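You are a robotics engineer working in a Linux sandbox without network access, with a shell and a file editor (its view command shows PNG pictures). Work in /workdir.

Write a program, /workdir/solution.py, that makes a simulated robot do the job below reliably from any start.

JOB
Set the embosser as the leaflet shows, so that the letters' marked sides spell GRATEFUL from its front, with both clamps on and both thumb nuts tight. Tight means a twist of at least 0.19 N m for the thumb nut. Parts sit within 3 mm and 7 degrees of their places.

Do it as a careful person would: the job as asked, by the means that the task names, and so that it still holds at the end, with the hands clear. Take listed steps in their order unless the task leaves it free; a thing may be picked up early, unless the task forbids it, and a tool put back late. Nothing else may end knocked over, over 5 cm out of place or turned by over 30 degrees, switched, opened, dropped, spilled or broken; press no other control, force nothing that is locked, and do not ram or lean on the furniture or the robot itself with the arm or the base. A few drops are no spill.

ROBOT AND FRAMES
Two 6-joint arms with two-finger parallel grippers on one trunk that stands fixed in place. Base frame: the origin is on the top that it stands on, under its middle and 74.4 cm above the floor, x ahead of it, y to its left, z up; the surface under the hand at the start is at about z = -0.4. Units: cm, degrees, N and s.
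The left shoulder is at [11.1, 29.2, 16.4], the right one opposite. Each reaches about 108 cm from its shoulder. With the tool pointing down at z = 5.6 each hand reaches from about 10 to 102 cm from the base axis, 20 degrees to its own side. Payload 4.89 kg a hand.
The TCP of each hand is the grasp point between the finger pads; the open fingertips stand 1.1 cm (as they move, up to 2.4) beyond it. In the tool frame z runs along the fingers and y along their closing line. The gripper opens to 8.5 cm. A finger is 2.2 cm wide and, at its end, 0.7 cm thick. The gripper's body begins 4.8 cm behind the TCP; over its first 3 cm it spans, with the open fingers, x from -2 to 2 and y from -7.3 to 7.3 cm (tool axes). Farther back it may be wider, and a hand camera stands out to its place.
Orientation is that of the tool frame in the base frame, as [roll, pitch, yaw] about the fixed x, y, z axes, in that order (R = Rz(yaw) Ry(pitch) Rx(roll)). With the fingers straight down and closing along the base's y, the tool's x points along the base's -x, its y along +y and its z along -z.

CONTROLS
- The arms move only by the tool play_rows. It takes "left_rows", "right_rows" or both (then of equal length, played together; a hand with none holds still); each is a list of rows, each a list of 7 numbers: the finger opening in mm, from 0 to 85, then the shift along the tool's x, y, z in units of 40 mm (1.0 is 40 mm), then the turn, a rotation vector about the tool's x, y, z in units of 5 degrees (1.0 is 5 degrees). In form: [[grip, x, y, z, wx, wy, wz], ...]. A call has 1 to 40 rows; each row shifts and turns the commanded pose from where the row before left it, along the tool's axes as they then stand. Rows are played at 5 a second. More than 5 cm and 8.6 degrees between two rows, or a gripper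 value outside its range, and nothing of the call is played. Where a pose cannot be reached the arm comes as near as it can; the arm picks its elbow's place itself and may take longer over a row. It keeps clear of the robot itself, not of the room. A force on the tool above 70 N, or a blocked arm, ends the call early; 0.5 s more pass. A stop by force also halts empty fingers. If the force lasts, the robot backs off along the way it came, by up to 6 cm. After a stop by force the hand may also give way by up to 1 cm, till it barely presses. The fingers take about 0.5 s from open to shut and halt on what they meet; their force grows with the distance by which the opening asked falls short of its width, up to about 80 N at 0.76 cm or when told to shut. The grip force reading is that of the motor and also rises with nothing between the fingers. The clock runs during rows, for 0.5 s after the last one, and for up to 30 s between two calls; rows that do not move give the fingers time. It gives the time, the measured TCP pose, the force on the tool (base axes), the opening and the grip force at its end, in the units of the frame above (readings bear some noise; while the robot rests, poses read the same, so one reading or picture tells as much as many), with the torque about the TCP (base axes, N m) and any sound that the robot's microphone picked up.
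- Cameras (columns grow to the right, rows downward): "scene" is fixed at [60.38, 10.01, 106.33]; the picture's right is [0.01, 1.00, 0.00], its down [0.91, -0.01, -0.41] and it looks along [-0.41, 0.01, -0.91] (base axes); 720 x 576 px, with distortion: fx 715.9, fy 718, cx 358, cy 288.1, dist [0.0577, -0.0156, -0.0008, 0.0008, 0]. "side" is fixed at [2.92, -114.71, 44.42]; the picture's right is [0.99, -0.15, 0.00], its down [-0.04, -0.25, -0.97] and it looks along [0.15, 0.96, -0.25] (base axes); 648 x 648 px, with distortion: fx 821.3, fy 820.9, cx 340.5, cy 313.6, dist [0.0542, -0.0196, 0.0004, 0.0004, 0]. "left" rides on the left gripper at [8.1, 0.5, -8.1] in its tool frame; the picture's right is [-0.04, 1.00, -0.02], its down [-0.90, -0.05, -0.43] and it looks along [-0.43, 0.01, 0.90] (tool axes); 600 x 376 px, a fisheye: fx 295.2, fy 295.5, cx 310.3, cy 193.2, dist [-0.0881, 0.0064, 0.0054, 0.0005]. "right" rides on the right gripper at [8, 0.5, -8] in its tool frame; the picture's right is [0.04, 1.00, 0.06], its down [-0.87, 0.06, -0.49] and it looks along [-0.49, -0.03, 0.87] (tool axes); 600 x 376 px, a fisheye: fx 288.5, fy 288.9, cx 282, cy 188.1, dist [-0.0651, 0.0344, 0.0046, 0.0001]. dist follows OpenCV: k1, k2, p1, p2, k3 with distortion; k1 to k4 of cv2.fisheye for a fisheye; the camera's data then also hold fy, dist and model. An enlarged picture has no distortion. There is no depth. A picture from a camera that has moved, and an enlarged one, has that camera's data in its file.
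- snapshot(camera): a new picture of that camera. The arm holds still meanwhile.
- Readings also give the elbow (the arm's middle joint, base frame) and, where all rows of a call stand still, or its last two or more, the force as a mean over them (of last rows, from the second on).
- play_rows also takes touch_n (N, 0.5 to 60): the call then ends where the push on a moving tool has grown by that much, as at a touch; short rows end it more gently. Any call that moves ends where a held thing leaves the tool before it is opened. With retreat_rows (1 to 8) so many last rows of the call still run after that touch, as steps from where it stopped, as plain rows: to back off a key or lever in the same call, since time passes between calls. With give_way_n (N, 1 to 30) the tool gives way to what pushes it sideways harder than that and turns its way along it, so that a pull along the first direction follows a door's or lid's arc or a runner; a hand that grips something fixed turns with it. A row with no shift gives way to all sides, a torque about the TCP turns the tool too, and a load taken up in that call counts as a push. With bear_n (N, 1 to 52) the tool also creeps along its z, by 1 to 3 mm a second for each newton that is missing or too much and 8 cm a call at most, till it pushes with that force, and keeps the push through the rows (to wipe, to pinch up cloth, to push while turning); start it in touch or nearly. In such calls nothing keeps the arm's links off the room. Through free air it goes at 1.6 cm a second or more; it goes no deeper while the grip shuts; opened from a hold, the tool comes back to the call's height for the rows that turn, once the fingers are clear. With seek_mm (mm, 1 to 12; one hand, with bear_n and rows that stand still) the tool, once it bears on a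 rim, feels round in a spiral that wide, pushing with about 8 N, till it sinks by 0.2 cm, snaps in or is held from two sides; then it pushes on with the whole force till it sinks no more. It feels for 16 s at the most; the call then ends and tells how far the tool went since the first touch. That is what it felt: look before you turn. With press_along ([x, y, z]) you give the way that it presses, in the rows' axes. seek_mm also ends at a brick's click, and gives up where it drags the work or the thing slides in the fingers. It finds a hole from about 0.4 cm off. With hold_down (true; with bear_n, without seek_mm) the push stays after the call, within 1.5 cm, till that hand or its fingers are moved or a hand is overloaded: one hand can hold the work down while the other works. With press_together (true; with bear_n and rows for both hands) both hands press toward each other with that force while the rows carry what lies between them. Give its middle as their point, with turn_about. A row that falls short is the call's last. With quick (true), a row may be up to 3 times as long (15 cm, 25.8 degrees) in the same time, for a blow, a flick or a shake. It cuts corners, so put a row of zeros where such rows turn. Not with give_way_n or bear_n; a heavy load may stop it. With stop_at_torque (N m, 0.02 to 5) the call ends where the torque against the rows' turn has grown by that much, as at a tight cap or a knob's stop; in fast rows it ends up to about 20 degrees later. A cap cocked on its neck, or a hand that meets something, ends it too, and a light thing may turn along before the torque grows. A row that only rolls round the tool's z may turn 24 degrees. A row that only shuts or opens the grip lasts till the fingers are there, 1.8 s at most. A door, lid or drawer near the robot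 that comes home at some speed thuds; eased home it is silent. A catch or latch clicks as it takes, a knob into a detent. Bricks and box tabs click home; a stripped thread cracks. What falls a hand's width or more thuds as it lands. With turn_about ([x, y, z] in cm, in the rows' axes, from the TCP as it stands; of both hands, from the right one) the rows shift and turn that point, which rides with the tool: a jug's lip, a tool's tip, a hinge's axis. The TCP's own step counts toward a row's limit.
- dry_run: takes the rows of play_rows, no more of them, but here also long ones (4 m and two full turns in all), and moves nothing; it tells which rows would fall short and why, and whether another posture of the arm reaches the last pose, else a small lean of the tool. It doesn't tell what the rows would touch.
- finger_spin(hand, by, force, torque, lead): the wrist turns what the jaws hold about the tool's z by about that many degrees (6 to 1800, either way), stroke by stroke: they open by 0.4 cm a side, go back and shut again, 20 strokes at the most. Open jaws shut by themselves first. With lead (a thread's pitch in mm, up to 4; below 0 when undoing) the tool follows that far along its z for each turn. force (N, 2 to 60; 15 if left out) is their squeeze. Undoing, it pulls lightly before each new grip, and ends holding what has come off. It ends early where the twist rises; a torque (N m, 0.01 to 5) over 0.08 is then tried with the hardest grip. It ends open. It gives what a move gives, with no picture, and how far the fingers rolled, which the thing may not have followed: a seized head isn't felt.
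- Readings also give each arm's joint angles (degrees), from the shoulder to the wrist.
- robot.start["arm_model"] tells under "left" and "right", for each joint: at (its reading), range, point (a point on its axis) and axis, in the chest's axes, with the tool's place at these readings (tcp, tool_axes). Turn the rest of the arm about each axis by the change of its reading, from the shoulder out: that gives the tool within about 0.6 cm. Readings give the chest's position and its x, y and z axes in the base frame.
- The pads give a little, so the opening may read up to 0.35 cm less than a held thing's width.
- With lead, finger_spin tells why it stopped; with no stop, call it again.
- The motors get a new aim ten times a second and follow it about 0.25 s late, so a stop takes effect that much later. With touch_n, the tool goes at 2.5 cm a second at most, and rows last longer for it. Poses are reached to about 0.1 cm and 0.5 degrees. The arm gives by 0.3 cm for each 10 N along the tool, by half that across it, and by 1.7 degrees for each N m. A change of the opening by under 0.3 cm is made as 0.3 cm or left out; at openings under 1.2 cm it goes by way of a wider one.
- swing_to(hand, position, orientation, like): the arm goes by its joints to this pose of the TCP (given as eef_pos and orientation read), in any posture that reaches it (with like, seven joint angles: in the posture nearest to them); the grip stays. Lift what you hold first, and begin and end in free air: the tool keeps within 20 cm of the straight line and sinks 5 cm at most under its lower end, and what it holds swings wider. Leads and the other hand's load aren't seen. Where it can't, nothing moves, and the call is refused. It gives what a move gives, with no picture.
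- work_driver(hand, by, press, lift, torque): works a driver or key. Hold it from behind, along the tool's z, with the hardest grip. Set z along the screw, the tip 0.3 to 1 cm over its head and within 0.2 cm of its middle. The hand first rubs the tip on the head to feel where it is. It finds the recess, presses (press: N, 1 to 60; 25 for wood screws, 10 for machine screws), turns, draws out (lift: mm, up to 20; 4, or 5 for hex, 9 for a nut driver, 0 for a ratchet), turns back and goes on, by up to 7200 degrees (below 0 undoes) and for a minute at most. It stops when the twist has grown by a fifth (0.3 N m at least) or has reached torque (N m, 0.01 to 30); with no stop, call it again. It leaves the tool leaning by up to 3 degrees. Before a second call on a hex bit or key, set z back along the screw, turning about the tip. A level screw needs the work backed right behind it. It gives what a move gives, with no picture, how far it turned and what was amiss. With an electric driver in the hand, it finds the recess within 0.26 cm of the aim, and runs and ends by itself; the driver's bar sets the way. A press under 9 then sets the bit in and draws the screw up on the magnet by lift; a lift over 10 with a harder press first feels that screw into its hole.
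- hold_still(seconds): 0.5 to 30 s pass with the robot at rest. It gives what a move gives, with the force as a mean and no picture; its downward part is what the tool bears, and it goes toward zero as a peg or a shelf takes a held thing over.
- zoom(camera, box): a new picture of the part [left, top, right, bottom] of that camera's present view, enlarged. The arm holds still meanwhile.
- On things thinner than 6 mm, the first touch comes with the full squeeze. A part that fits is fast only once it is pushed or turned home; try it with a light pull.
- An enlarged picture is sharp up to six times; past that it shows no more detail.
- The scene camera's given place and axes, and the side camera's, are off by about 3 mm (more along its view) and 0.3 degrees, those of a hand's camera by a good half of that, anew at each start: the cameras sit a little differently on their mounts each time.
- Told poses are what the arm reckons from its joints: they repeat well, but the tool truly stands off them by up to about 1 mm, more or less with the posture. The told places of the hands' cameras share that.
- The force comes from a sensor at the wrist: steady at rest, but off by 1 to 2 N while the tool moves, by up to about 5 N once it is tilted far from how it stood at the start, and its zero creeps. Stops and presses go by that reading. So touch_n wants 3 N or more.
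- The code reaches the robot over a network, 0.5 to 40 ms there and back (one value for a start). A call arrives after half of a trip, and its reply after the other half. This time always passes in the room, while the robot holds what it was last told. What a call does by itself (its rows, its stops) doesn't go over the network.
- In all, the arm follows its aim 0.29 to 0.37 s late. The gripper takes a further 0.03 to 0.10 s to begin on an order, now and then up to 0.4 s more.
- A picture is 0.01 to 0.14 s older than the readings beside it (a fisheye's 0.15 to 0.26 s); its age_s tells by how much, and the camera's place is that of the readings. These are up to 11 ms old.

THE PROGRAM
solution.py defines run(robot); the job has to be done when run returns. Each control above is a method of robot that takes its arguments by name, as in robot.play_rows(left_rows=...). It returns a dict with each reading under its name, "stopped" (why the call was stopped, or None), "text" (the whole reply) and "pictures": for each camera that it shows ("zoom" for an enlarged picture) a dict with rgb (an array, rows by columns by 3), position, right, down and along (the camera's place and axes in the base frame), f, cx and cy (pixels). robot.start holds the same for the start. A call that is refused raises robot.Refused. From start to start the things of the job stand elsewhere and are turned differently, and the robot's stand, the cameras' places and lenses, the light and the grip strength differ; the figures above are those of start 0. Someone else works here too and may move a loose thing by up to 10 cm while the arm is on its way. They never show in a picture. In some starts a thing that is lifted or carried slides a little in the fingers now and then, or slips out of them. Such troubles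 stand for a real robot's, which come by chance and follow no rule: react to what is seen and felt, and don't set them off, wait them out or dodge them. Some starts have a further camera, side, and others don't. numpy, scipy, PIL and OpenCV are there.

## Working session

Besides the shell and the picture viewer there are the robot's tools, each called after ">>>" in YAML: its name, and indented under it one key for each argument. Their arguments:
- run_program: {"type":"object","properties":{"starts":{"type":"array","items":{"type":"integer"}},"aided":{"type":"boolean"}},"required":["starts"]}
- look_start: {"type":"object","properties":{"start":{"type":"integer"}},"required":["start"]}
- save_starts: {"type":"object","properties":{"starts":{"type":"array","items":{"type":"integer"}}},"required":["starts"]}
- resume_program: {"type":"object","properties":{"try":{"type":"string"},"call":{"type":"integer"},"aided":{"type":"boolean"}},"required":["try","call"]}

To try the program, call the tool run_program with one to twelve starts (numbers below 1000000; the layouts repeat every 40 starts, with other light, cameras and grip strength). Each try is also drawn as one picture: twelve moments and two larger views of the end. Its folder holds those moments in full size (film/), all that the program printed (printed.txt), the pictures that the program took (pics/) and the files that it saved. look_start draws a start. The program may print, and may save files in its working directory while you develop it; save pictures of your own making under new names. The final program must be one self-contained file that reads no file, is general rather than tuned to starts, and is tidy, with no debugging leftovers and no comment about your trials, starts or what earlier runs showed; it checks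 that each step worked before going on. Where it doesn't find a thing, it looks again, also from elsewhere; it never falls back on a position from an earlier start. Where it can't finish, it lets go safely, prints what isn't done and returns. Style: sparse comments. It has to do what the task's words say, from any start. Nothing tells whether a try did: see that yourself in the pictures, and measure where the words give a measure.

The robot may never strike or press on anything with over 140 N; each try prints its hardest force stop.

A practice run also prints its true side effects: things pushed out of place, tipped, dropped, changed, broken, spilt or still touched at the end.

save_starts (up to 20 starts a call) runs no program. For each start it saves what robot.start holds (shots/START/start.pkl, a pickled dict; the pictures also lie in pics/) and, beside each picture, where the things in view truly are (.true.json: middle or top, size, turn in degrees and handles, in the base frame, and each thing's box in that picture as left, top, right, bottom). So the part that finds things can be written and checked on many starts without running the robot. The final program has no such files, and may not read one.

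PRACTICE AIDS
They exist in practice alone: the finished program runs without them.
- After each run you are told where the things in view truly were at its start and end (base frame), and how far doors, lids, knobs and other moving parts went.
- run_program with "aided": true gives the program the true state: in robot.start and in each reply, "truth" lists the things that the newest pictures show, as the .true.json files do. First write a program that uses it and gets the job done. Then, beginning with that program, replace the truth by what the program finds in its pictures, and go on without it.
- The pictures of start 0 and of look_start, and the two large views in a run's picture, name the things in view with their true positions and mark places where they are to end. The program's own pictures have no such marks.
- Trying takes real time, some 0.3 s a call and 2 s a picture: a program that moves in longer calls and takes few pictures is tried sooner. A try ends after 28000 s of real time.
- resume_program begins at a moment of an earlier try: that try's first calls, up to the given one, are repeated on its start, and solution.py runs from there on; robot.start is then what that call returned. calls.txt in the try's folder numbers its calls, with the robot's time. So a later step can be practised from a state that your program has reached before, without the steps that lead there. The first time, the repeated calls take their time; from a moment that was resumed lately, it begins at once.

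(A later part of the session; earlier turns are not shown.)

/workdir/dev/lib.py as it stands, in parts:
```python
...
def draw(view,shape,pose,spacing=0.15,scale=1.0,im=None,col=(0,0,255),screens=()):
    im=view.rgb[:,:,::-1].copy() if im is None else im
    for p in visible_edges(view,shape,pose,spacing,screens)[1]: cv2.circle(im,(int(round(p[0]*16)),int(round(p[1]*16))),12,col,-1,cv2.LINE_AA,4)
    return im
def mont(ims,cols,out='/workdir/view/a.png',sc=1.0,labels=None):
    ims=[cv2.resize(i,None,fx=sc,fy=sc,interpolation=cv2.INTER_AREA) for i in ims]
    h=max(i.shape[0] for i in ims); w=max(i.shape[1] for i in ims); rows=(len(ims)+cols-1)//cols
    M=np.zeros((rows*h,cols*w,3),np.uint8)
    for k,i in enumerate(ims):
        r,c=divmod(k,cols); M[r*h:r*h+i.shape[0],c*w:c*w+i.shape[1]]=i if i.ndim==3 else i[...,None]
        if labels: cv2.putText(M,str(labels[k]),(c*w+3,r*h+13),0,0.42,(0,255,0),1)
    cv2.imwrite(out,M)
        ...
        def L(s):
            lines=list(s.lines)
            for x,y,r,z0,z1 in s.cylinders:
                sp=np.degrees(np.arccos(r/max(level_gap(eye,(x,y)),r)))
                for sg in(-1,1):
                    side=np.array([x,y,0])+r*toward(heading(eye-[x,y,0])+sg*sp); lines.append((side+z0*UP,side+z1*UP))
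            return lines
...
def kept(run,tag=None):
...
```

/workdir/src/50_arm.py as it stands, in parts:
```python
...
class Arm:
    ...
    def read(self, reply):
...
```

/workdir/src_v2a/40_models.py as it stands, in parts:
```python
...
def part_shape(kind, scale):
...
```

```bash
cd /workdir; cat src/75_plan.py src/80_job.py; cat dev/hooks.py; cat build.sh dev/show.sh
```

```text
# ---------------------------------------------------------------- planning

@dataclass(eq=False)
class Plan:
    arm: Arm
    part: Part
    grasp: Grasp
    goal: np.ndarray    # where the part is to go
    cost: float = 0.0
    sequel: "Plan" = None   # how it could go on from there

    @property
    def tools(self):
        return self.part.pose @ self.grasp.hold, self.goal @ self.grasp.hold


class Planner:
    """Chooses the arm and the grasp."""

    LEANS = (0, 12, 24, -12, 36, -24)
    ROLLING_LEANS = (0, 15, 30, 45, 60, -15, -30)

    def __init__(self, bench):
        self.bench = bench

    @staticmethod
    def strain(arm, tool):
        """A cost for being near the end of the arm's range or near other things."""
        room = arm.reach_room(tool)
        return np.inf if room < 0.6 else 1.0 / room + 0.5 * arm.risk(tool)

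    def first_workable(self, plans):
        """The first plan that the robot itself finds in reach."""
        verdicts, failures = {}, Counter()

        def reached(arm, tool):
            pose, area = (arm, tool.round(2).tobytes()), (arm, *np.rint(tool[:2, 3] / 6), round(5 * tool[2, 0]))
            if pose not in verdicts and failures[area] < 4 and failures.total() < 70:
                self.bench.use(arm)
                verdicts[pose] = arm.reaches(tool)
                failures[area] += not verdicts[pose]
            return verdicts.get(pose, False)

        def workable(plan):
            return plan is None or all(reached(plan.arm, tool) for tool in plan.tools) and workable(plan.sequel)

        return next(filter(workable, plans), None)

    def to_slot(self, part, slot, lean, obstacles):
        """Grasps in which an upright part goes into its slot, with the fingers across the channel, and that goal."""
        bench = self.bench
        seat = bench.seat(slot)
        there = bench.obstacles(apply(seat, part.shape.middle), part)
        places = [place for place in handles(part.kind, bench.scale) if slot.kind == "nut" or place[0][1, 1] > 0.9]

        def goals(hold):
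            return [seat @ turn(z=side - heading(hold[:3, 1])) for side in (90, -90)] if slot.kind == "nut" else [seat]

        def suits(hold, width):
            tool = goals(hold)[0] @ hold
            return lean_of(tool) < 46 and all(clearance(tool, width + spare, there) > 0.17 for spare in (-0.1, 0.7))

        return [(grasp, goal) for grasp in grasps(part, places, obstacles, lean, suits) for goal in goals(grasp.hold)]

    def direct(self, parts, slot):
        """Plans that take one of the parts straight to the slot, the plainest first."""
        bench = self.bench
        for lean in self.LEANS:
            plans = [Plan(arm, part, grasp, goal) for part in parts if part.rolls == 0
                     for grasp, goal in self.to_slot(part, slot, lean, bench.obstacles(part.middle))
                     for arm in bench.arms]
            for plan in plans:
                plan.cost = (plan.grasp.cost + sum(self.strain(plan.arm, tool) for tool in plan.tools)
                             + 0.4 * (plan.arm is not bench.active))
            yield from cheapest(plans)

    def detours(self, parts, slot):
        """Plans that set a part down on a bare spot, rolled or turned so that it can be taken better from there."""
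        bench = self.bench
        bench.ground = Ground(bench.overview(), bench.rail, bench.scale)
        model = bench.finder.part(slot.kind, bench.seat(slot))
        finals = [Plan(arm, model, grasp, goal, grasp.cost + abs(lean) / 15) for lean in self.LEANS
                  for grasp, goal in self.to_slot(model, slot, lean, np.zeros((0, 3)))[:2] for arm in bench.arms]
        finals = [plan for plan in finals if self.strain(plan.arm, plan.tools[1]) < np.inf and plan.arm.reaches(plan.tools[1])]
        plans = []
        for part in parts:
            spots = bench.ground.spots(part.middle, model.middle)
            note('spots', *[f'{p[0]:.0f},{p[1]:.0f}' for p in spots], 'finals', len(finals))  #DEV
            for rest, rolls in rests(part.kind):
                if rolls <= part.rolls:
                    goals = [resting(part.shape, rest, spot, yaw) for spot in spots for yaw in range(0, 360, 30)]
                    plans += self.set_downs(part, rest, [(goal, *self.prospect(goal, rolls, finals)) for goal in goals])
        return cheapest(plans)

    def prospect(self, pose, rolls, finals):
        """The cost of taking a part further from this pose and, if it stands, the plan for that."""
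        if rolls > 0:
            tool = pointing_down(pose[:3, 3] + 2.5 * UP, heading(pose[:3, 2 if rolls == 1 else 1]), -30)
            return 6 * rolls + min(self.strain(arm, tool) for arm in self.bench.arms), None
        upright = pose if pose[2, 2] > 0 else flipped_nut(pose, self.bench.scale)
        sequels = [replace(plan, part=replace(plan.part, pose=upright)) for plan in finals]
        return min(((plan.cost + self.strain(plan.arm, plan.tools[0]), plan) for plan in sequels),
                   key=lambda entry: entry[0], default=(np.inf, None))

    def set_downs(self, part, rest, goals):
        """Plans that take the part to the goals, which all have it lie the same way up."""
        bench = self.bench
        sample_goal = resting(part.shape, rest, [0, 0, 0], 0)

        def suits(hold, width):
            tool = sample_goal @ hold
            return lean_of(tool) < 64 and tool[2, 0] > -0.58 and lowest(tool, width) > 0.25

        plans = []
        for lean in self.ROLLING_LEANS:
            for grasp in grasps(part, handles(part.kind, bench.scale), bench.obstacles(part.middle), lean, suits):
                leaning = (abs(lean) + lean_of(sample_goal @ grasp.hold)) / 40
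                for arm in bench.arms:
                    cost = grasp.cost + leaning + self.strain(arm, part.pose @ grasp.hold)
                    plans += [Plan(arm, part, grasp, goal, cost + later + self.strain(arm, goal @ grasp.hold), sequel)
                              for goal, later, sequel in goals if cost + later < np.inf]
        return plans

    def stroke(self, slot):
        """An arm and an arc of tool poses, clockwise from above, over which its fingers can turn the slot's nut."""
        bench = self.bench
        nut = bench.finder.part("nut", bench.seat(slot))
        obstacles = bench.obstacles(nut.middle)
        arcs = []
        for lean, arm in itertools.product(self.LEANS, bench.arms):
            for grasp in grasps(nut, handles("nut", bench.scale)[:1], obstacles, lean, lambda hold, width: True):
                poses = [nut.pose @ turn(z=angle) @ grasp.hold for angle in range(40, -41, -8)]
                strains = [self.strain(arm, pose) if clearance(pose, grasp.width + 0.6, obstacles) > 0.12 else np.inf
                           for pose in poses]
                for usable, run in itertools.groupby(zip(strains, poses), lambda entry: entry[0] < np.inf):
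                    costs, arc = zip(*run)
                    if usable and len(arc) > 4:
                        cost = grasp.cost + abs(lean) / 15 + max(costs) + 0.4 * (arm is not bench.active)
                        arcs.append((cost - 2 * np.log(len(arc)), arm, arc))
        for _, arm, arc in sorted(arcs, key=lambda entry: entry[0]):
            bench.use(arm)
            for piece in (arc, arc[:len(arc) // 2 + 1], arc[len(arc) // 2:]):
                if len(piece) > 4 and arm.reaches(piece[0]) and arm.reaches(piece[-1]):
                    return arm, piece
        raise Trouble("no hand can turn the nut")


def cheapest(plans):
    return sorted((plan for plan in plans if plan.cost < np.inf), key=lambda plan: plan.cost)


# ---------------------------------------------------------------- the job

class Job:
    SQUEEZE = 0.6   # how far short of a part's width the fingers are sent
    ROUNDS = 14     # tries at one slot, regrasps included

    def __init__(self, robot):
        self.bench = Bench(robot)
        self.planner = Planner(self.bench)
        self.held = None    # the plan of the part that was taken up and not yet let go

    # taking and leaving

    def pick(self, plan):
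        bench, arm, grasp = self.bench, plan.arm, plan.grasp
        bench.use(arm)
        arm.opening = grasp.opening
        arm.go(shift(z=4) @ plan.tools[0], bench.table + 25)
        known, plan.part = plan.part, bench.close_look(arm, plan.part)
        arm.move(shift(z=2.8) @ plan.tools[0])
        if arm.feel(plan.tools[:1], 5):
            fingers = apply(arm.pose, finger_shape(arm.opening).points)
            bench.bumps.append(fingers[fingers[:, 2] < fingers[:, 2].min() + 0.15])
            bench.forget(known, missing=True)
            raise Trouble("the fingers met something beside the part")
        bench.bumps = []
        bench.forget(known, missing=False)
        self.held = plan
        arm.grip(grasp.width - self.SQUEEZE)
        note('  grip', plan.part.middle, heading(plan.part.pose[:3, 0]), arm.width, grasp.width, arm.force, arm.reply[arm.side + '_finger_force'])  #DEV
        grasp.hold = invert(plan.part.pose) @ arm.pose
        if not arm.holding or abs(arm.width - grasp.width) > 0.35:
            raise Trouble("the fingers did not close on the part")

    def carry(self, plan, pose):
        """Lifts the part just clear of what lies on its way and takes it to the pose."""
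        ground, arm = self.bench.ground, plan.arm
        way = np.linspace(plan.part.middle, pose[:3, 3], 40)[:, None] + corners([(-2, -2, 0), (2, 2, 0)])
        top = np.clip(ground.tops[ground.cells(way.reshape(-1, 3))].max() - ground.level, ground.ROW, ground.JAR)
        hang = np.linalg.norm(plan.part.shape.middle - plan.grasp.hold[:3, 3]) + 1.5
        note('  carry top', top)  #DEV
        arm.go(pose @ plan.grasp.hold, self.bench.table + top + hang + 0.9, 2.5)

    def measure_hold(self, plan, view, standing=None):
        """Looks how the part sits in the fingers now; standing gives its height, if that is known."""
        bench, arm = self.bench, plan.arm
        if not arm.holding:
            raise Trouble("the part slipped out of the fingers")
        part = replace(plan.part, pose=arm.pose @ invert(plan.grasp.hold))
        screens = bench.screens(arm, part.middle) + [(rail_shape(bench.scale), bench.rail)]
        keep('held', view=view, part=part, tool=arm.pose, width=arm.width)  #DEV
        axes = turn(z=heading(arm.pose[:3, 1]) - 90)[:3, :3]
        slides = np.arange(-0.3, 0.31, 0.15)
        if standing is not None:
            part.pose[2, 3] = standing
        seen = part.fitted([view], nudges(slides), [0.15, 0.1, 0, 0.5, 3, 1], screens, axes)
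        if standing is None and (seen.score < 0.72 or level_gap(seen.middle, part.middle) > 0.15):
            changes = [step @ turn(y=tilt) for step in nudges(2 * slides, zs=(-1, -0.5, 0)) for tilt in range(-24, 25, 12)]
            slid = part.fitted([view], changes, [0.15, 0.1, 0.15, 0.5, 3, 1], screens, axes)
            note('  held0', pose_error(part.pose, seen.pose) * [1, 1, 1, 5, 5, 5], seen.score, pose_error(part.pose, slid.pose) * [1, 1, 1, 5, 5, 5], slid.score)  #DEV
            seen = slid if slid.score > seen.score + 0.02 * pose_gap(slid.pose, seen.pose) else seen
        note('  held', pose_error(part.pose, seen.pose) * [1, 1, 1, 5, 5, 5], seen.score, bench.finder.likeness(view, seen, screens), arm.width)  #DEV
        if seen.score < 0.5:
            raise Trouble("the part has shifted too far in the fingers")
        plan.grasp.hold = invert(seen.pose) @ arm.pose
        return seen

    def release(self, arm):
        arm.grip(arm.width + 0.6)
        self.held = None
        arm.rise(4, 1.5)

    def set_down(self, plan, pose):
        """Lowers the part at the pose until it touches, and lets it go."""
        arm = plan.arm
        if pose_gap(arm.aim, pose @ plan.grasp.hold) > 1.5:
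            self.carry(plan, shift(z=2) @ pose)
        if not arm.feel([shift(z=-0.8) @ pose @ plan.grasp.hold], 4, 0.25):
            raise Trouble("the part met no ground")
        note('  set down', pose_error(pose, arm.pose @ invert(plan.grasp.hold)), arm.force)  #DEV
        self.bench.strays.append((plan.part.kind, apply(pose, plan.part.shape.middle)))
        self.release(arm)

    # filling a slot

    def insert(self, plan, slot):
        bench, arm, grasp = self.bench, plan.arm, plan.grasp
        axes = bench.rail[:3, :3]
        letter = slot.kind in WIDTHS
        # A part comes down a little to the right of the row; a clamp moves over as soon as it is beside the row.
        aside = 0.35 if letter or slot.yaw else 0.0
        over_row = (FACE_HEIGHT - slot.z) * bench.scale + 0.5
        over_stud = (STUD_HEIGHT - slot.z) * bench.scale + 0.25
        thread = 0.45 * bench.scale if slot.kind == "nut" else 0.0
        goal = plan.goal

        def at(x, y, z):
            return shift(*axes @ [x, y, z]) @ goal

        def offset():
            return ((arm.pose @ invert(grasp.hold))[:3, 3] - goal[:3, 3]) @ axes

        self.carry(plan, at(aside, 0, over_row + 0.6))
        for x, y in ((0, 0), (0, 0), (0.12, 0), (-0.12, 0), (0, 0.12), (0, -0.12), (0.25, 0)):
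            middle = apply(goal, plan.part.shape.middle)
            view = arm.zoom(middle + 1.5 * UP, plan.part.shape.radius + 2.5)
            part = self.measure_hold(plan, view)
            goal = bench.drift(view, slot, bench.screens(arm, middle) + [(part.shape, part.pose)]) @ plan.goal
            tool = goal @ grasp.hold
            if clearance(tool, arm.width + 0.3, bench.obstacles(middle)) < -0.1 or arm.reach_room(tool) < 0:
                raise Trouble("the part has shifted too far in the fingers")
            arm.move(at(aside + x, y, over_row) @ grasp.hold)
            way = [(aside + x, y, over_stud), (aside * letter + x, y, over_stud), (aside * letter + x, y, thread - 0.6)]
            rest = arm.force
            arm.feel([at(*step) @ grasp.hold for step in way], 6 if letter else 4, 0.25)
            note('  down', offset(), arm.force - rest)  #DEV
            if offset()[2] > thread + 0.3:
                arm.ease_down((at(0, 0, thread + 0.15) @ grasp.hold)[2, 3], rest)
                note('  eased', offset())  #DEV
            if not arm.holding:
                raise Trouble("the part slipped out of the fingers")
            if offset()[2] < thread + 0.38:
                break
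            arm.move(at(aside + x, y, over_row + 0.6) @ grasp.hold if offset()[2] > over_stud else
                     shift(z=over_row + 0.6 - offset()[2]) @ arm.aim, step=1.5)
        else:
            raise Trouble("the part did not go down into its place")
        if letter:
            self.measure_hold(plan, arm.zoom(middle, plan.part.shape.radius + 1.0), goal[2, 3] + 0.05)
            arm.feel([shift(*-(offset()[0] + 0.1) * axes[:, 0]) @ arm.aim], 8, 0.2)
            note('  side', offset(), arm.force - rest)  #DEV
        self.release(arm)
        if not bench.check(arm.zoom(middle, plan.part.shape.radius + 2.5), slot):
            raise Trouble("the part does not sit in its place")

    def fill(self, slot):
        bench, planner = self.bench, self.planner
        parts = bench.find(slot.kind)
        likely = next(planner.direct(parts, slot), None)
        part, arm = (likely.part, likely.arm) if likely else (parts[0], None)
        if not part.inspected:
            bench.look(part.middle, arm)
            parts = bench.find(slot.kind)
        direct = planner.first_workable(planner.direct(parts, slot))
        plan = direct or planner.first_workable(planner.detours(parts, slot))
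        if plan is None:
            bench.bumps = []
            for part in parts:
                bench.forget(part, missing=True)
            raise Trouble("no hand can take the part")
        note('PLAN' if direct else 'DETOUR', slot.name, plan.arm.side, plan.grasp.hold[:3, 3], 'lean', *[lean_of(t) * np.sign(t[2, 0]) for t in plan.tools], 'open', plan.grasp.opening - plan.grasp.width, 'cost', plan.grasp.cost, plan.cost, plan.goal[:3, 3], plan.goal[2, :3])  #DEV
        self.pick(plan)
        if direct:
            self.insert(plan, slot)
        else:
            self.set_down(plan, plan.goal)

    # tightening

    def tighten(self, slot):
        bench = self.bench
        arm, arc = self.planner.stroke(slot)
        note('TURN', slot.name, arm.side, len(arc), lean_of(arc[0]))  #DEV
        nut = bench.finder.part("nut", bench.rail @ slot.seen)
        width = 2 * NUT_RADIUS * bench.scale
        arm.opening = width + 0.6
        arm.go(shift(z=3) @ arc[0], bench.table + (10 if level_gap(arm.pose[:3, 3], nut.middle) < 6 else 25))
        screens = bench.screens(arm, nut.middle) + [(nut.shape, nut.pose)]
        drift = bench.drift(arm.zoom(nut.middle, 4.5), slot, screens)
        arc = [drift @ pose for pose in arc]
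        if arm.feel(arc[:1], 5):
            raise Trouble("the fingers met something beside the nut")
        stops = slips = 0
        for _ in range(450 // (len(arc) - 1) + 20):
            force = 38 + 8 * slips
            # The nut is run down lightly. Where the fingers then slip on it, the margin over 0.19 N m is let down.
            if not self.stroke(arm, arc, width, force if stops or slips else 18, 0.12):
                stops = slips = 0
            elif self.stroke(arm, arc, width, force, max(0.4 - 0.02 * slips, 0.23)):
                stops += 1
            else:
                slips += 1
            if stops == 3:
                slot.tight = True
                break
        print()  #DEV
        self.release(arm)
        if not bench.check(arm.zoom(nut.middle, 4.5), slot) or not slot.tight:
            raise Trouble("the nut did not get tight")

    @staticmethod
    def stroke(arm, arc, width, force, twist):
        """Grips the nut at the arc's beginning and turns it along the arc; tells whether the twist was reached."""
        arm.grip(width + 0.6)
        arm.settle()
        arm.play([pose for pose in arc[::-1] if pose_gap(pose, arc[0]) < pose_gap(arm.aim, arc[0]) - 0.3] or arc[:1], 0)
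        arm.squeeze(width, force)
        if arm.width < width - 0.3:
            raise Trouble("the nut is not between the fingers")
        stopped = arm.play(arc[1:], 0, stop_at_torque=twist) or ""
        print(f"[{twist:.2f} {'stop' if stopped else 'slip'} {pose_gap(arm.aim, arc[0]) * 5:.0f}d {arm.grip_force:.0f}N{nut_yaw(arm)}]" if stopped or twist > 0.12 else '.', end='')  #DEV
        return "asked" in stopped

    # the whole

    def back_off(self):
        """After a step that failed: puts back what is held, or notes where it fell, and lifts the hand."""
        bench, arm, plan = self.bench, self.bench.active, self.held
        if plan is not None and arm.holding:
            try:
                self.set_down(plan, plan.part.pose)
            except Trouble:
                if arm.holding:
                    arm.feel([shift(z=bench.table + 2 - arm.aim[2, 3]) @ arm.aim], 4)
        if self.held is not None:
            behind = plan.part.middle - arm.pose[:3, 3]
            bench.strays.append((plan.part.kind, arm.pose[:3, 3] + behind * min(3.0 / np.hypot(*behind[:2] + 1e-6), 1)))
            self.release(arm)
        elif arm is not None and bench.finder is not None and arm.pose[2, 3] < bench.table + 8:
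            self.release(arm)

    def work(self):
        bench = self.bench
        rounds, reviewed = Counter(), True
        while True:
            slot = next((slot for slot in bench.slots if not slot.done), None)
            name = "embosser" if bench.finder is None or not reviewed else slot.name if slot else None
            if name is None:
                return
            rounds[name] += 1
            if rounds[name] > self.ROUNDS:
                raise Lost(f"too many tries at the {name}")
            try:
                if bench.finder is None:
                    bench.survey()
                elif not reviewed:
                    bench.review()
                    reviewed = True
                elif slot.seen is None:
                    self.fill(slot)
                else:
                    rounds[name] += 3
                    self.tighten(slot)
                    reviewed = not all(other.done for other in bench.slots)
            except Trouble as trouble:
                print(f"{name}: {trouble}")
                keep('trouble', view=bench.active.snapshot()) if bench.active else None  #DEV
                if bench.finder is not None and bench.active is not None:
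                    reviewed = reviewed and not bench.near_rail(bench.active.pose[:3, 3], 4)
                self.back_off()

    def leave(self):
        self.back_off()
        self.bench.use(None)


def run(robot):
    job = Job(robot)
    for step in (job.work, job.leave):
        try:
            step()
        except (Trouble, Lost, robot.Refused) as trouble:
            print(f"Stopped: {trouble}")
    missing = [slot.name for slot in job.bench.slots if not slot.done]
    print(f"Not done: {', '.join(missing)}." if missing else "The embosser is set.")
    finish(missing)  #DEV


import pickle, time
KEPT = []
def note(*a): print(*[(np.round(x, 2).tolist() if isinstance(x, np.ndarray) else round(float(x), 3)) if isinstance(x, (float, np.ndarray, np.floating)) else x for x in a])
def keep(tag, **k):
    if 'view' in k:
        v = k.pop('view'); k['cam'] = {a: b for a, b in v.data.items() if a != 'rgb'}; k['campose'] = v.pose; k['sum'] = int(v.rgb.sum())
    if 'part' in k:
        p = k.pop('part'); k['kind'] = p.kind; k['pose'] = p.pose
    KEPT.append((tag, k)); pickle.dump(KEPT, open('kept.pkl', 'wb'))
def finish(missing):
    print(' ' * 2500, 'MISSING', missing, 'troubles', sum(t == 'trouble' for t, _ in KEPT), 'cpu %.0f' % time.process_time())
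_run = run
class Capped:
    def __init__(self, robot): self.__dict__.update(r=robot, n=0)
    def __getattr__(self, k):
        if k in ('play_rows', 'hold_still', 'dry_run', 'finger_spin', 'zoom', 'snapshot'):
            self.__dict__['n'] += 3 if k in ('zoom', 'snapshot') else 1
            if self.n > 2600: raise self.r.Refused('practice cap')
        return getattr(self.r, k)
def run(robot): _run(Capped(robot))
def nut_yaw(arm):
    if 'truth' not in arm.robot.start: return ''
    T = arm.robot.snapshot(camera=arm.side)['truth']
    T = [t for t in (T['things'] if isinstance(T, dict) else T) if t['name'] == 'thumb nut' and level_gap(t['centre'], arm.pose[:3, 3]) < 3]
    return f" y{T[0].get('turn', T[0].get('yaw')):.0f}" if T else ' y?'
#!/bin/bash
cd /workdir
if [ "$1" = final ]; then cat src/*.py | grep -v '#DEV' > solution.py; else cat src/*.py dev/hooks.py $1 > solution.py; fi
python3 -m py_compile solution.py && wc -l solution.py
#!/bin/bash
# brief log of runs
for d in "$@"; do echo "== $d (dry $(grep -c '^dry' /workdir/runs/$d/printed.txt))"; grep -v '^ *$' /workdir/runs/$d/printed.txt | sed 's/^ \{50,\}//' | grep -v -E "${SKIP:-^(dry|CAL|rail |  drift|resync|  carry|view share|  side|  grip|stock|  close|  held|  down|SEAT|PLAN|    ease|The emb)}" | cut -c1-${W:-170} | head -${N:-30}; done
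```

```bash
cd /workdir; N=150 W=210 SKIP='^(dry|CAL|rail |view share|resync|  carry)' dev/show.sh 030_start37; ls runs/030_start37; ls runs/030_start37/pics | wc -l
```

```text
== 030_start37 (dry 0)
RAIL left [31.83, 5.56, 1.07] -93.323 0.96
stock [18.4, 24.38] L:0.97/0.69 A:0.98/0.74 U:0.99/0.72 F:0.98/0.71 R:0.99/0.81 E:0.98/0.81 P:0.89/0.73 G:0.90/0.71 | L:0.87/0.42
stock [34.99, -20.78] T:0.96/0.64 clamp:0.90/0.54 clamp:0.89/0.57 nut:0.92/0.59 nut:0.93/0.51 | 
stock [40.05, -18.84] T:0.95/0.56 clamp:0.89/0.59 clamp:0.92/0.63 nut:0.88/0.51 nut:0.92/0.53 | 
PLAN left clamp right [3.12, -0.0, 3.56] lean 0.0 0.0 open 0.9 cost 0.211 0.311 [32.42, 15.63, 1.07] [0.0, 0.0, 1.0]
  close clamp [-0.0, -0.0, -0.27, 0.0, 0.0, -0.08] z 0.16 0.681 0.95
  grip [39.96, -18.62, 1.04] 128.713 1.72 1.729 [-0.4, 0.0, 0.6] 34.3
  held0 [0.07, -0.03, -0.05, -0.23, -2.12, -0.02] 0.614 [-0.43, -0.04, -0.5, 0.04, -0.58, -0.47] 0.861
  held [-0.43, -0.04, -0.5, 0.04, -0.58, -0.47] 0.861 0.943 1.72
  drift [0.01, 0.02, -0.07, 0.0, 0.0, -0.24] 0.702
  down [0.02, -0.02, 1.66] [0.1, -0.8, 0.6]
    ease 1.509 [-0.1, -0.8, 3.1]
    ease 1.499 [-0.6, -1.8, 5.6]
    ease 1.439 [1.1, 0.1, 5.9]
    ease 1.289 [-0.4, -1.1, 6.4]
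    ease 1.279 [-0.2, -1.0, 6.1]
    ease 1.149 [1.0, -0.8, 6.5]
    ease 1.019 [-0.9, -1.0, 6.8]
    ease 0.859 [1.3, 0.4, 6.6]
    ease 0.749 [-0.4, -2.7, 7.1]
    ease 0.629 [0.9, 0.2, 7.1]
    ease 0.469 [-0.5, 0.3, 7.0]
    ease 0.399 [-0.7, 1.0, 6.9]
    ease 0.259 [1.7, -1.5, 7.2]
    ease 0.129 [-0.5, 0.5, 8.2]
  eased [0.2, 0.03, 0.31]
  drift [-0.0, 0.03, -0.07, 0.0, 0.0, -0.28] 0.592
SEAT left clamp [0.51, -0.07, 0.0, 0.26] 0.369 1.0 99.3
left clamp: the part does not sit in its place
stock [35.53, -21.28] T:0.97/0.64 clamp:0.87/0.62 nut:0.93/0.61 nut:0.93/0.51 | 
PLAN left clamp right [3.12, -0.0, 3.56] lean 0.0 0.0 open 0.9 cost 0.397 0.529 [32.42, 15.63, 1.07] [0.0, 0.0, 1.0]
  close clamp [0.02, -0.01, -0.27, 0.0, 0.0, 0.03] z 0.158 0.628 0.942
  grip [35.45, -21.2, 1.04] 126.361 1.72 1.729 [0.0, -0.6, 0.9] 34.4
  held0 [0.19, 0.01, -0.05, -0.1, -2.12, 0.3] 0.666 [-0.21, -0.01, -0.42, -0.04, -0.73, -0.07] 0.811
  held [-0.21, -0.01, -0.42, -0.04, -0.73, -0.07] 0.811 0.959 1.72
  drift [0.03, 0.03, -0.07, 0.0, 0.0, -0.24] 0.686
  down [0.04, -0.02, 2.49] [-0.6, -0.6, 1.5]
    ease 2.333 [-0.9, -0.8, 3.3]
    ease 2.323 [-1.6, -1.5, 6.0]
    ease 2.303 [0.4, -2.1, 8.4]
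  eased [0.03, -0.05, 2.49]
  held [-0.03, -0.0, 0.01, 0.19, 0.24, 0.01] 0.827 0.952 1.72
  drift [0.0, 0.03, -0.09, 0.0, 0.0, -0.22] 0.709
  down [-0.02, -0.03, 2.5] [-0.2, -0.1, 1.6]
    ease 2.35 [-0.4, -0.2, 3.9]
    ease 2.34 [-0.5, 1.0, 5.9]
    ease 2.34 [-0.9, -1.5, 8.5]
  eased [-0.01, -0.02, 2.5]
  held [-0.03, 0.01, 0.01, -0.11, 0.43, 0.02] 0.825 0.954 1.72
  drift [0.0, 0.02, -0.05, 0.0, 0.0, -0.23] 0.703
  down [0.11, 0.01, 2.45] [0.2, -0.2, 1.1]
    ease 2.308 [0.0, -0.7, 3.7]
    ease 2.298 [-0.6, -1.4, 6.1]
    ease 2.248 [-0.2, -1.5, 8.7]
  eased [0.15, -0.0, 2.42]
  held [0.01, -0.01, 0.0, -0.01, 0.2, -0.07] 0.827 0.946 1.72
  drift [0.02, 0.02, -0.04, 0.0, 0.0, -0.26] 0.713
  down [-0.19, 0.05, 2.44] [0.5, -0.4, 1.3]
    ease 2.264 [0.1, 0.6, 3.7]
    ease 2.264 [0.6, -0.4, 6.3]
    ease 2.264 [1.3, -1.3, 8.3]
  eased [-0.14, 0.05, 2.43]
  held [-0.01, 0.01, 0.0, -0.17, -0.0, 0.01] 0.853 0.946 1.72
  drift [0.01, 0.04, -0.07, 0.0, 0.0, -0.2] 0.719
  down [-0.03, 0.18, 2.47] [0.6, 0.0, 1.6]
    ease 2.316 [0.1, -0.7, 3.6]
    ease 2.296 [0.3, 0.9, 5.5]
    ease 2.296 [-0.6, -2.2, 8.8]
  eased [-0.01, 0.19, 2.46]
  held [-0.01, 0.0, 0.0, 0.17, 0.09, 0.03] 0.839 0.954 1.72
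  drift [0.02, 0.04, -0.07, 0.0, 0.0, -0.18] 0.71
  down [-0.07, -0.12, 2.43] [0.2, 0.2, 1.3]
    ease 2.277 [-0.1, -0.2, 3.3]
    ease 2.267 [-0.6, -1.0, 5.9]
    ease 2.267 [-1.2, -1.3, 8.0]
    ease 2.247 [1.1, 1.0, 9.4]
  eased [-0.06, -0.11, 2.43]
  held [-0.03, 0.01, 0.01, -0.13, 0.53, -0.24] 0.826 0.936 1.72
  drift [0.02, 0.03, -0.06, 0.0, 0.0, -0.25] 0.72
  down [0.17, 0.03, 2.42] [0.1, -0.2, 1.5]
    ease 2.259 [-0.6, -0.9, 3.8]
    ease 2.249 [-0.7, -2.0, 6.4]
    ease 2.209 [-0.9, 0.0, 7.7]
    ease 2.179 [0.5, -0.1, 10.0]
  eased [0.24, -0.01, 2.37]
left clamp: the part did not go down into its place
  set down [-0.0, -0.02, -0.43, 0.0, 0.03, -0.0] [0.3, -0.5, 0.8]
stock [35.45, -21.2] T:0.96/0.63 clamp:0.88/0.63 nut:0.92/0.59 nut:0.93/0.51 | 
stock [35.38, -21.05] T:0.96/0.64 clamp:0.87/0.60 nut:0.93/0.59 nut:0.92/0.51 | 
PLAN left clamp right [3.12, 0.0, 3.56] lean 0.0 0.0 open 0.9 cost 0.367 0.499 [32.42, 15.63, 1.07] [0.0, 0.0, 1.0]
  close clamp [0.03, -0.0, -0.28, 0.0, 0.0, 0.02] z 0.146 0.64 0.94
  grip [35.3, -20.93, 1.04] 126.433 1.72 1.729 [-0.1, -0.3, 1.0] 34.5
  held0 [0.15, 0.03, -0.05, 0.09, -2.21, -0.1] 0.629 [-0.2, 0.05, -0.37, -0.25, -0.94, 0.32] 0.834
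  held [-0.2, 0.05, -0.37, -0.25, -0.94, 0.32] 0.834 0.958 1.72
  drift [0.0, 0.03, -0.07, 0.0, 0.0, -0.22] 0.736
  down [0.01, 0.02, 2.5] [0.7, -0.4, 1.3]
    ease 2.338 [0.4, -0.8, 3.6]
    ease 2.328 [0.1, 0.8, 5.3]
    ease 2.328 [-0.4, -2.1, 8.3]
  eased [0.02, 0.04, 2.51]
  held [-0.0, 0.01, 0.0, 0.0, 0.12, -0.03] 0.841 0.955 1.72
  drift [-0.0, 0.03, -0.06, 0.0, 0.0, -0.21] 0.737
  down [-0.09, -0.03, 2.55] [-0.1, -0.3, 1.2]
    ease 2.373 [-0.6, -1.2, 3.7]
    ease 2.363 [-0.6, -1.8, 5.9]
    ease 2.353 [0.6, 0.4, 6.9]
    ease 2.303 [-1.2, -0.4, 9.4]
  eased [-0.05, -0.04, 2.5]
  held [-0.01, -0.01, 0.01, 0.09, 0.42, -0.04] 0.835 0.952 1.72
  drift [0.01, 0.0, -0.06, 0.0, 0.0, -0.21] 0.734
  down [0.12, 0.05, 2.5] [-0.4, -0.4, 1.3]
    ease 2.332 [-0.5, -0.7, 3.7]
    ease 2.332 [-0.7, -1.7, 5.9]
    ease 2.312 [-1.3, -0.2, 7.7]
    ease 2.282 [0.0, -0.5, 9.6]
  eased [0.13, -0.02, 2.47]
  held [-0.05, 0.0, 0.01, 0.09, 0.57, -0.08] 0.838 0.948 1.72
  drift [0.02, 0.03, -0.06, 0.0, 0.0, -0.24] 0.76
  down [-0.17, 0.02, 2.48] [-0.1, 0.5, 0.8]
    ease 2.299 [-0.1, -0.2, 3.2]
    ease 2.299 [-0.3, -0.9, 5.7]
    ease 2.299 [-0.7, -1.7, 8.2]
  eased [-0.17, -0.03, 2.47]
  held [0.02, -0.03, 0.0, 0.14, 0.1, -0.08] 0.837 0.95 1.72
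  drift [0.02, 0.01, -0.07, 0.0, 0.0, -0.23] 0.746
  down [-0.04, 0.14, 2.48] [0.5, -0.8, 1.5]
    ease 2.329 [0.0, -1.1, 3.9]
    ease 2.329 [-0.2, -1.8, 6.0]
    ease 2.309 [-0.2, -0.1, 8.2]
  eased [0.04, 0.15, 2.48]
  held [-0.07, 0.02, 0.01, 0.13, 0.25, 0.02] 0.843 0.951 1.72
  drift [-0.0, 0.02, -0.07, 0.0, 0.0, -0.19] 0.715
  down [-0.02, -0.05, 2.46] [-0.4, -0.1, 1.4]
    ease 2.303 [-0.4, -0.9, 4.1]
    ease 2.303 [-0.6, -1.7, 6.4]
    ease 2.303 [0.8, 0.3, 7.5]
    ease 2.293 [-1.1, -0.8, 9.7]
  eased [-0.0, -0.11, 2.47]
  held [0.01, -0.02, 0.01, -0.31, 0.32, -0.07] 0.829 0.943 1.72
  drift [0.0, 0.01, -0.08, 0.0, 0.0, -0.18] 0.743
  down [0.29, 0.04, 2.45] [-0.1, 0.0, 1.0]
    ease 2.312 [-0.2, -0.9, 3.4]
    ease 2.302 [-0.9, -1.6, 5.9]
    ease 2.282 [0.3, 0.5, 7.4]
    ease 2.282 [-1.6, -3.1, 10.3]
  eased [0.31, 0.04, 2.44]
left clamp: the part did not go down into its place
  set down [0.0, 0.07, -0.39, -0.02, -0.03, -0.01] [0.6, 0.0, 0.9]
stock [35.3, -20.93] T:0.96/0.63 clamp:0.87/0.63 nut:0.92/0.52 nut:0.93/0.59 | 
stock [35.18, -20.86] T:0.97/0.66 clamp:0.86/0.63 nut:0.93/0.51 nut:0.93/0.58 | 
calls.txt
film
film.png
kept.pkl
pics
printed.txt
solution.py
312
```

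```bash
cd /workdir; N=60 W=700 SKIP='^(dry|CAL|rail |view share|  carry)' dev/show.sh 030_start38 030_start3 | grep -v -E '^(stock|  drift|  close|  grip|  held|  down|SEAT|PLAN)'; cat dev/lib.py
```

```text
== 030_start38 (dry 1)
RAIL left [37.89, 41.52, 1.45] -99.242 1.006
    ease 1.563 [1.0, -0.3, 0.0]
    ease 1.443 [0.1, -0.1, 0.0]
    ease 1.323 [0.6, -0.5, -0.2]
    ease 1.173 [0.9, -0.2, -0.2]
    ease 1.113 [0.9, -0.3, -0.4]
    ease 0.973 [-2.1, 0.6, 0.5]
    ease 0.873 [-0.2, 0.0, 0.2]
    ease 0.723 [0.5, -0.3, 0.5]
    ease 0.583 [0.6, -0.6, 0.5]
    ease 0.473 [-0.8, -0.4, 1.5]
    ease 0.363 [-0.2, -0.4, 0.5]
    ease 0.233 [0.4, -0.4, 0.2]
    ease 0.093 [-2.1, 1.4, 1.1]
    ease 0.013 [0.5, -0.1, 0.0]
    ease -0.117 [0.9, 0.2, 0.7]
  eased [0.07, 0.02, 0.04]
way 1 5 held [0.0, 0.3, 5.1, 9.61, 9.91, 14.71] [39.56, 52.04, 8.02]
TURN left thumb nut left 11 0.0
.........resync [0.05, 0.01, 0.04] [-0.2, 0.3, -0.13]
........resync [0.12, 0.01, -0.01] [-0.2, 0.5, -0.43]
.......resync [-0.04, 0.02, -0.01] [-0.1, 0.2, 0.27]
.resync [0.03, 0.02, 0.01] [0.3, -0.3, 0.07]
.resync [0.0, 0.02, 0.02] [-0.3, 0.1, -0.33]
...resync [0.01, 0.01, 0.01] [-0.1, -0.2, 0.27]
...resync [0.22, 0.01, 0.03] [0.1, 0.3, -0.23]
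.......resync [-0.01, 0.0, -0.0] [-0.3, -0.1, -0.23]
.resync [-0.06, 0.03, 0.01] [-0.0, 0.2, 0.47]
.resync [-0.11, 0.03, -0.03] [-0.1, -0.3, -0.23]
.................resync [0.01, 0.02, 0.03] [-0.3, 0.0, -0.33]
...resync [-0.08, 0.01, -0.05] [0.2, -0.3, 0.37]
[0.12 stop 29d 24N y16]resync [0.62, 0.03, -0.02] [-0.1, 1.2, -0.1]
[0.40 slip 80d 30N y-64]resync [0.04, 0.03, 0.02] [0.1, 0.1, 0.47]
.resync [0.09, 0.03, 0.1] [-0.0, 0.0, -0.53]
..
left thumb nut: the nut did not get tight
== 030_start3 (dry 0)
resync [-0.01, -0.02, 0.05] [0.1, 0.1, 0.33]
resync [0.18, 0.23, 0.09] [0.2, 0.1, -0.14]
resync [0.19, 0.37, -0.17] [-0.0, -0.1, -0.25]
resync [-0.11, 0.01, 0.06] [0.0, 0.1, -0.45]
RAIL right [32.25, -3.47, 1.01] -100.348 1.017
resync [0.09, -0.13, 0.17] [-0.25, 0.1, 0.13]
resync [-0.08, -0.0, -0.03] [-0.1, -0.0, 0.43]
resync [0.25, 0.26, 0.18] [0.3, 0.3, -0.24]
    ease 1.977 [-0.5, 0.9, 3.5]
    ease 1.967 [-0.7, -1.0, 5.5]
    ease 1.857 [0.4, -0.4, 4.7]
    ease 1.717 [-0.7, -1.1, 5.6]
    ease 1.577 [-1.2, -1.4, 5.5]
    ease 1.497 [-0.9, -0.5, 5.6]
    ease 1.357 [-0.2, -2.0, 5.0]
    ease 1.237 [-1.3, -0.3, 5.0]
    ease 1.097 [-1.0, -1.7, 3.2]
    ease 0.877 [0.7, -2.2, 0.4]
    ease 0.757 [0.4, 0.0, 0.6]
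    ease 0.667 [1.9, 0.2, 2.1]
    ease 0.447 [1.3, 0.6, 0.8]
    ease 0.447 [0.4, 0.6, 3.6]
    ease 0.447 [-1.7, -3.0, 6.1]
    ease 0.437 [-1.0, 1.0, 8.8]
  eased [0.32, 0.01, 0.6]
    ease 1.575 [0.3, 0.7, 0.2]
    ease 1.455 [0.4, 0.6, 0.5]
    ease 1.325 [-0.1, 0.6, 0.0]
    ease 1.205 [0.0, 0.4, 0.4]
    ease 1.165 [-0.2, 0.6, 0.1]
    ease 1.015 [0.1, 0.5, 0.2]
    ease 0.915 [0.1, 0.0, 0.1]
    ease 0.785 [0.2, -0.1, 0.4]
    ease 0.625 [0.2, 0.3, 0.2]
    ease 0.525 [-0.2, 0.2, 0.3]
    ease 0.375 [0.4, 0.0, 0.7]
    ease 0.255 [0.5, -0.1, 0.6]
    ease 0.135 [0.0, 0.0, 0.0]
    ease -0.005 [0.3, 0.4, -0.1]
  eased [-0.12, 0.04, 0.15]
import glob,json,pickle,sys,os
for _f in sorted(glob.glob('/workdir/src/*.py')): exec(compile(open(_f).read(),_f,'exec'))
def pic(f):
    c=json.load(open(f[:-4]+'.json')); c['rgb']=cv2.imread(f)[:,:,::-1].copy()
    for k in('position','right','down','along'): c[k]=np.array(c[k])
    return c
def draw(view,shape,pose,spacing=0.15,scale=1.0,im=None,col=(0,0,255),screens=()):
    im=view.rgb[:,:,::-1].copy() if im is None else im
    for p in visible_edges(view,shape,pose,spacing,screens)[1]: cv2.circle(im,(int(round(p[0]*16)),int(round(p[1]*16))),12,col,-1,cv2.LINE_AA,4)
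    return im
def mont(ims,cols,out='/workdir/view/a.png',sc=1.0,labels=None):
    ims=[cv2.resize(i,None,fx=sc,fy=sc,interpolation=cv2.INTER_AREA) for i in ims]
    h=max(i.shape[0] for i in ims); w=max(i.shape[1] for i in ims); rows=(len(ims)+cols-1)//cols
    M=np.zeros((rows*h,cols*w,3),np.uint8)
    for k,i in enumerate(ims):
        r,c=divmod(k,cols); M[r*h:r*h+i.shape[0],c*w:c*w+i.shape[1]]=i if i.ndim==3 else i[...,None]
        if labels: cv2.putText(M,str(labels[k]),(c*w+3,r*h+13),0,0.42,(0,255,0),1)
    cv2.imwrite(out,M)
def fit_dims(groups,make,dims,pose0,reaches,spacing,fixes=None,free_fix=True,frozen=()):
    """groups: list of view lists (one per camera)."""
    from scipy.optimize import least_squares
    keys=[k for k in dims if k not in frozen]; nd=len(keys)
    x=np.r_[[dims[k] for k in keys],np.zeros(10*len(groups))]; x0=x.copy()
    def unpack(x):
        d=dict(dims); d.update(zip(keys,x[:nd])); out=[]
        for g in range(len(groups)):
            v=x[nd+10*g:nd+10*g+10]; p0=pose0[g] if isinstance(pose0,list) else pose0
            out.append((shift(*v[:3])@p0@turn(z=v[3]),(np.eye(4) if fixes is None else fixes[g])@(shift(*v[4:7])@turn(*v[7:]) if free_fix else np.eye(4))))
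        return d,out
    ref=make(dims)
    def pts(shape,eye):
        out=[];tan=[]
        def L(s):
            lines=list(s.lines)
            for x,y,r,z0,z1 in s.cylinders:
                sp=np.degrees(np.arccos(r/max(level_gap(eye,(x,y)),r)))
                for sg in(-1,1):
                    side=np.array([x,y,0])+r*toward(heading(eye-[x,y,0])+sg*sp); lines.append((side+z0*UP,side+z1*UP))
            return lines
        for (a,b),(c,d) in zip(L(shape),L(ref)):
            n=max(int(np.linalg.norm(d-c)/spacing),1); out.append(a+np.outer((np.arange(n)+.75)/(n+.5),b-a)); tan.append(np.tile(unit(b-a),(n,1)))
        for (x,y,r,z),rr in zip(shape.rings,ref.rings):
            an=np.linspace(0,2*np.pi,max(int(6.28*rr[2]/spacing),20),endpoint=False); sp=np.stack([np.cos(an),np.sin(an),0*an],1)
            out.append([x,y,z]+r*sp); tan.append(np.cross(UP,sp))
        return np.concatenate(out),np.concatenate(tan)
    for reach in reaches:
        d,st=unpack(x); sh=make(d); obs=[]
        for g,views in enumerate(groups):
            pose,fix=st[g]
            for v in views:
                v.pose=v.told@fix; eye=apply(invert(pose),v.eye); P,T=pts(sh,eye)
                px=v.project(apply(pose,P)); run=v.project(apply(pose,P+.01*T))-px
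                keep=v.inside(px,5)&~sh.hides(P,eye)&(np.linalg.norm(run,axis=1)>.0025*v.pixels_per_cm(pose[:3,3]))
                n=unit(run[keep])@[[0,1],[-1,0]]; span=max(2,reach*v.pixels_per_cm(apply(pose,P[keep].mean(0))))
                o,c=edge_offsets(v,px[keep],n,span); obs.append((g,v,eye,keep,n/span,px[keep]+o[:,None]*n,c))
        def res(x):
            d,st=unpack(x); sh=make(d)
            return np.concatenate([((v.project(apply(st[g][0],pts(sh,eye)[0][keep]),v.told@st[g][1])-seen)*n).sum(1) for g,v,eye,keep,n,seen,c in obs])
        c=np.concatenate([o[-1] for o in obs]); r=res(x); J=np.stack([(res(x+e*1e-4)-r)/1e-4 for e in np.eye(len(x))],1); dx=0*x
        for w in(.8,.5,.35,.25,.25):
            W=c/(1+((r+J@dx)/w)**2)**2/w**2; dx=-np.linalg.solve((J.T*W)@J+10*np.eye(len(x)),(J.T*W)@r+10*(x-x0))
        x=x+dx; share=np.mean(c*np.exp(-((r+J@dx)/.6)**4))
    d,st=unpack(x)
    print('share %.2f'%share,{k:round(float(v),3) for k,v in d.items()})
    for p,f in st: print(np.round(p[:3,3],3),round(heading(p[:3,0]),2),'fix',np.round(f[:3,3],3),np.round(turn_of(f),2))
    return d,st
def truth(s):
    th={}
    for f in glob.glob(f'/workdir/shots/{s%40}/pics/*.true.json'):
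        for t in json.load(open(f))['things']: th[(t['name'],tuple(t.get('centre',t.get('top',[]))))]=t
    return list(th.values())
def kind_of(t):
    n=t['name']; return n[7].upper() if n.startswith('letter') else 'clamp' if n=='end clamp' else 'nut' if n=='thumb nut' else None
def note(*a): print(*[np.round(x,3) if isinstance(x,(float,np.ndarray,np.floating)) else x for x in a])
def keep(*a,**k): pass
def kept(run,tag=None):
    run=glob.glob(f'/workdir/runs/{run:03d}_*')[0] if isinstance(run,int) else run
    K=pickle.load(open(run+'/kept.pkl','rb')); idx=run+'/sums.pkl'; idx='/tmp/sums_'+os.path.basename(run)
    if not os.path.exists(idx): pickle.dump({int(cv2.imread(f).sum()):f for f in glob.glob(run+'/pics/*.png')},open(idx,'wb'))
    S=pickle.load(open(idx,'rb')); out=[]
    for t,k in K:
        if tag and t not in tag.split(): continue
        if 'cam' in k:
            if k['sum'] not in S: continue
            k['file']=S[k['sum']]; v=View(dict(k['cam'],rgb=cv2.imread(k['file'])[:,:,::-1])); v.pose=k['campose']; k['view']=v
        k['tag']=t; k['start']=int(run.split('start')[-1]); out.append(k)
    return out
```

```bash
cd /workdir; cat > /tmp/v.py <<'E'
exec(open('/workdir/dev/lib.py').read())
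K=kept('/workdir/runs/030_start37'); sc=[k for k in K if k['tag']=='cal'][0]['scale']
ims=[];L=[]
for k in [k for k in K if k['tag'] in('close','held','seat','trouble')][:6]:
    ims.append(draw(k['view'],part_shape(k['kind'],sc),k['pose']) if 'kind' in k else k['view'].rgb[:,:,::-1]); L.append(k['tag'])
print([i.shape for i in ims])
mont(ims,3,labels=L,sc=1.0 if ims[0].shape[0]<500 else 0.8)
E
python3 /tmp/v.py; grep -n -i -E "clamp" runs/030_start37/calls.txt | head; sed -n 1,60p runs/030_start37/calls.txt | cut -c1-150
```

```text
[(600, 600, 3), (600, 600, 3), (600, 600, 3), (376, 600, 3), (600, 600, 3), (600, 600, 3)]
1 0.4 s dry_run
2 3.6 s play_rows
3 8.8 s play_rows
4 8.9 s dry_run
5 11.7 s play_rows
6 16.9 s play_rows
7 16.9 s snapshot
8 18.5 s dry_run
9 18.6 s dry_run
10 25.6 s play_rows
11 25.6 s zoom
12 25.7 s dry_run
13 25.7 s dry_run
14 25.7 s dry_run
15 25.8 s dry_run
16 28.6 s play_rows
17 28.6 s zoom
18 30.4 s dry_run
19 30.4 s dry_run
20 30.4 s dry_run
21 30.5 s dry_run
22 34.7 s play_rows
23 34.7 s zoom
24 36.0 s dry_run
25 38.3 s play_rows
26 43.5 s play_rows
27 43.6 s dry_run
28 43.6 s dry_run
29 49.9 s play_rows
30 49.9 s zoom
31 51.2 s dry_run
32 51.3 s dry_run
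33 52.9 s play_rows
34 52.9 s zoom
35 54.2 s dry_run
36 54.2 s dry_run
37 54.3 s dry_run
38 59.1 s play_rows
39 59.1 s zoom
40 60.7 s play_rows
41 63.1 s play_rows
42 64.5 s play_rows
43 64.5 s dry_run
44 64.6 s dry_run
45 73.2 s play_rows
46 74.2 s play_rows
47 74.2 s zoom
48 77.0 s play_rows
49 79.0 s play_rows
50 80.2 s play_rows
51 81.4 s play_rows
52 82.6 s play_rows
53 83.8 s play_rows
54 85.0 s play_rows
55 86.2 s play_rows
56 87.4 s play_rows
57 88.6 s play_rows
58 89.8 s play_rows
59 91.0 s play_rows
60 92.1 s play_rows
```

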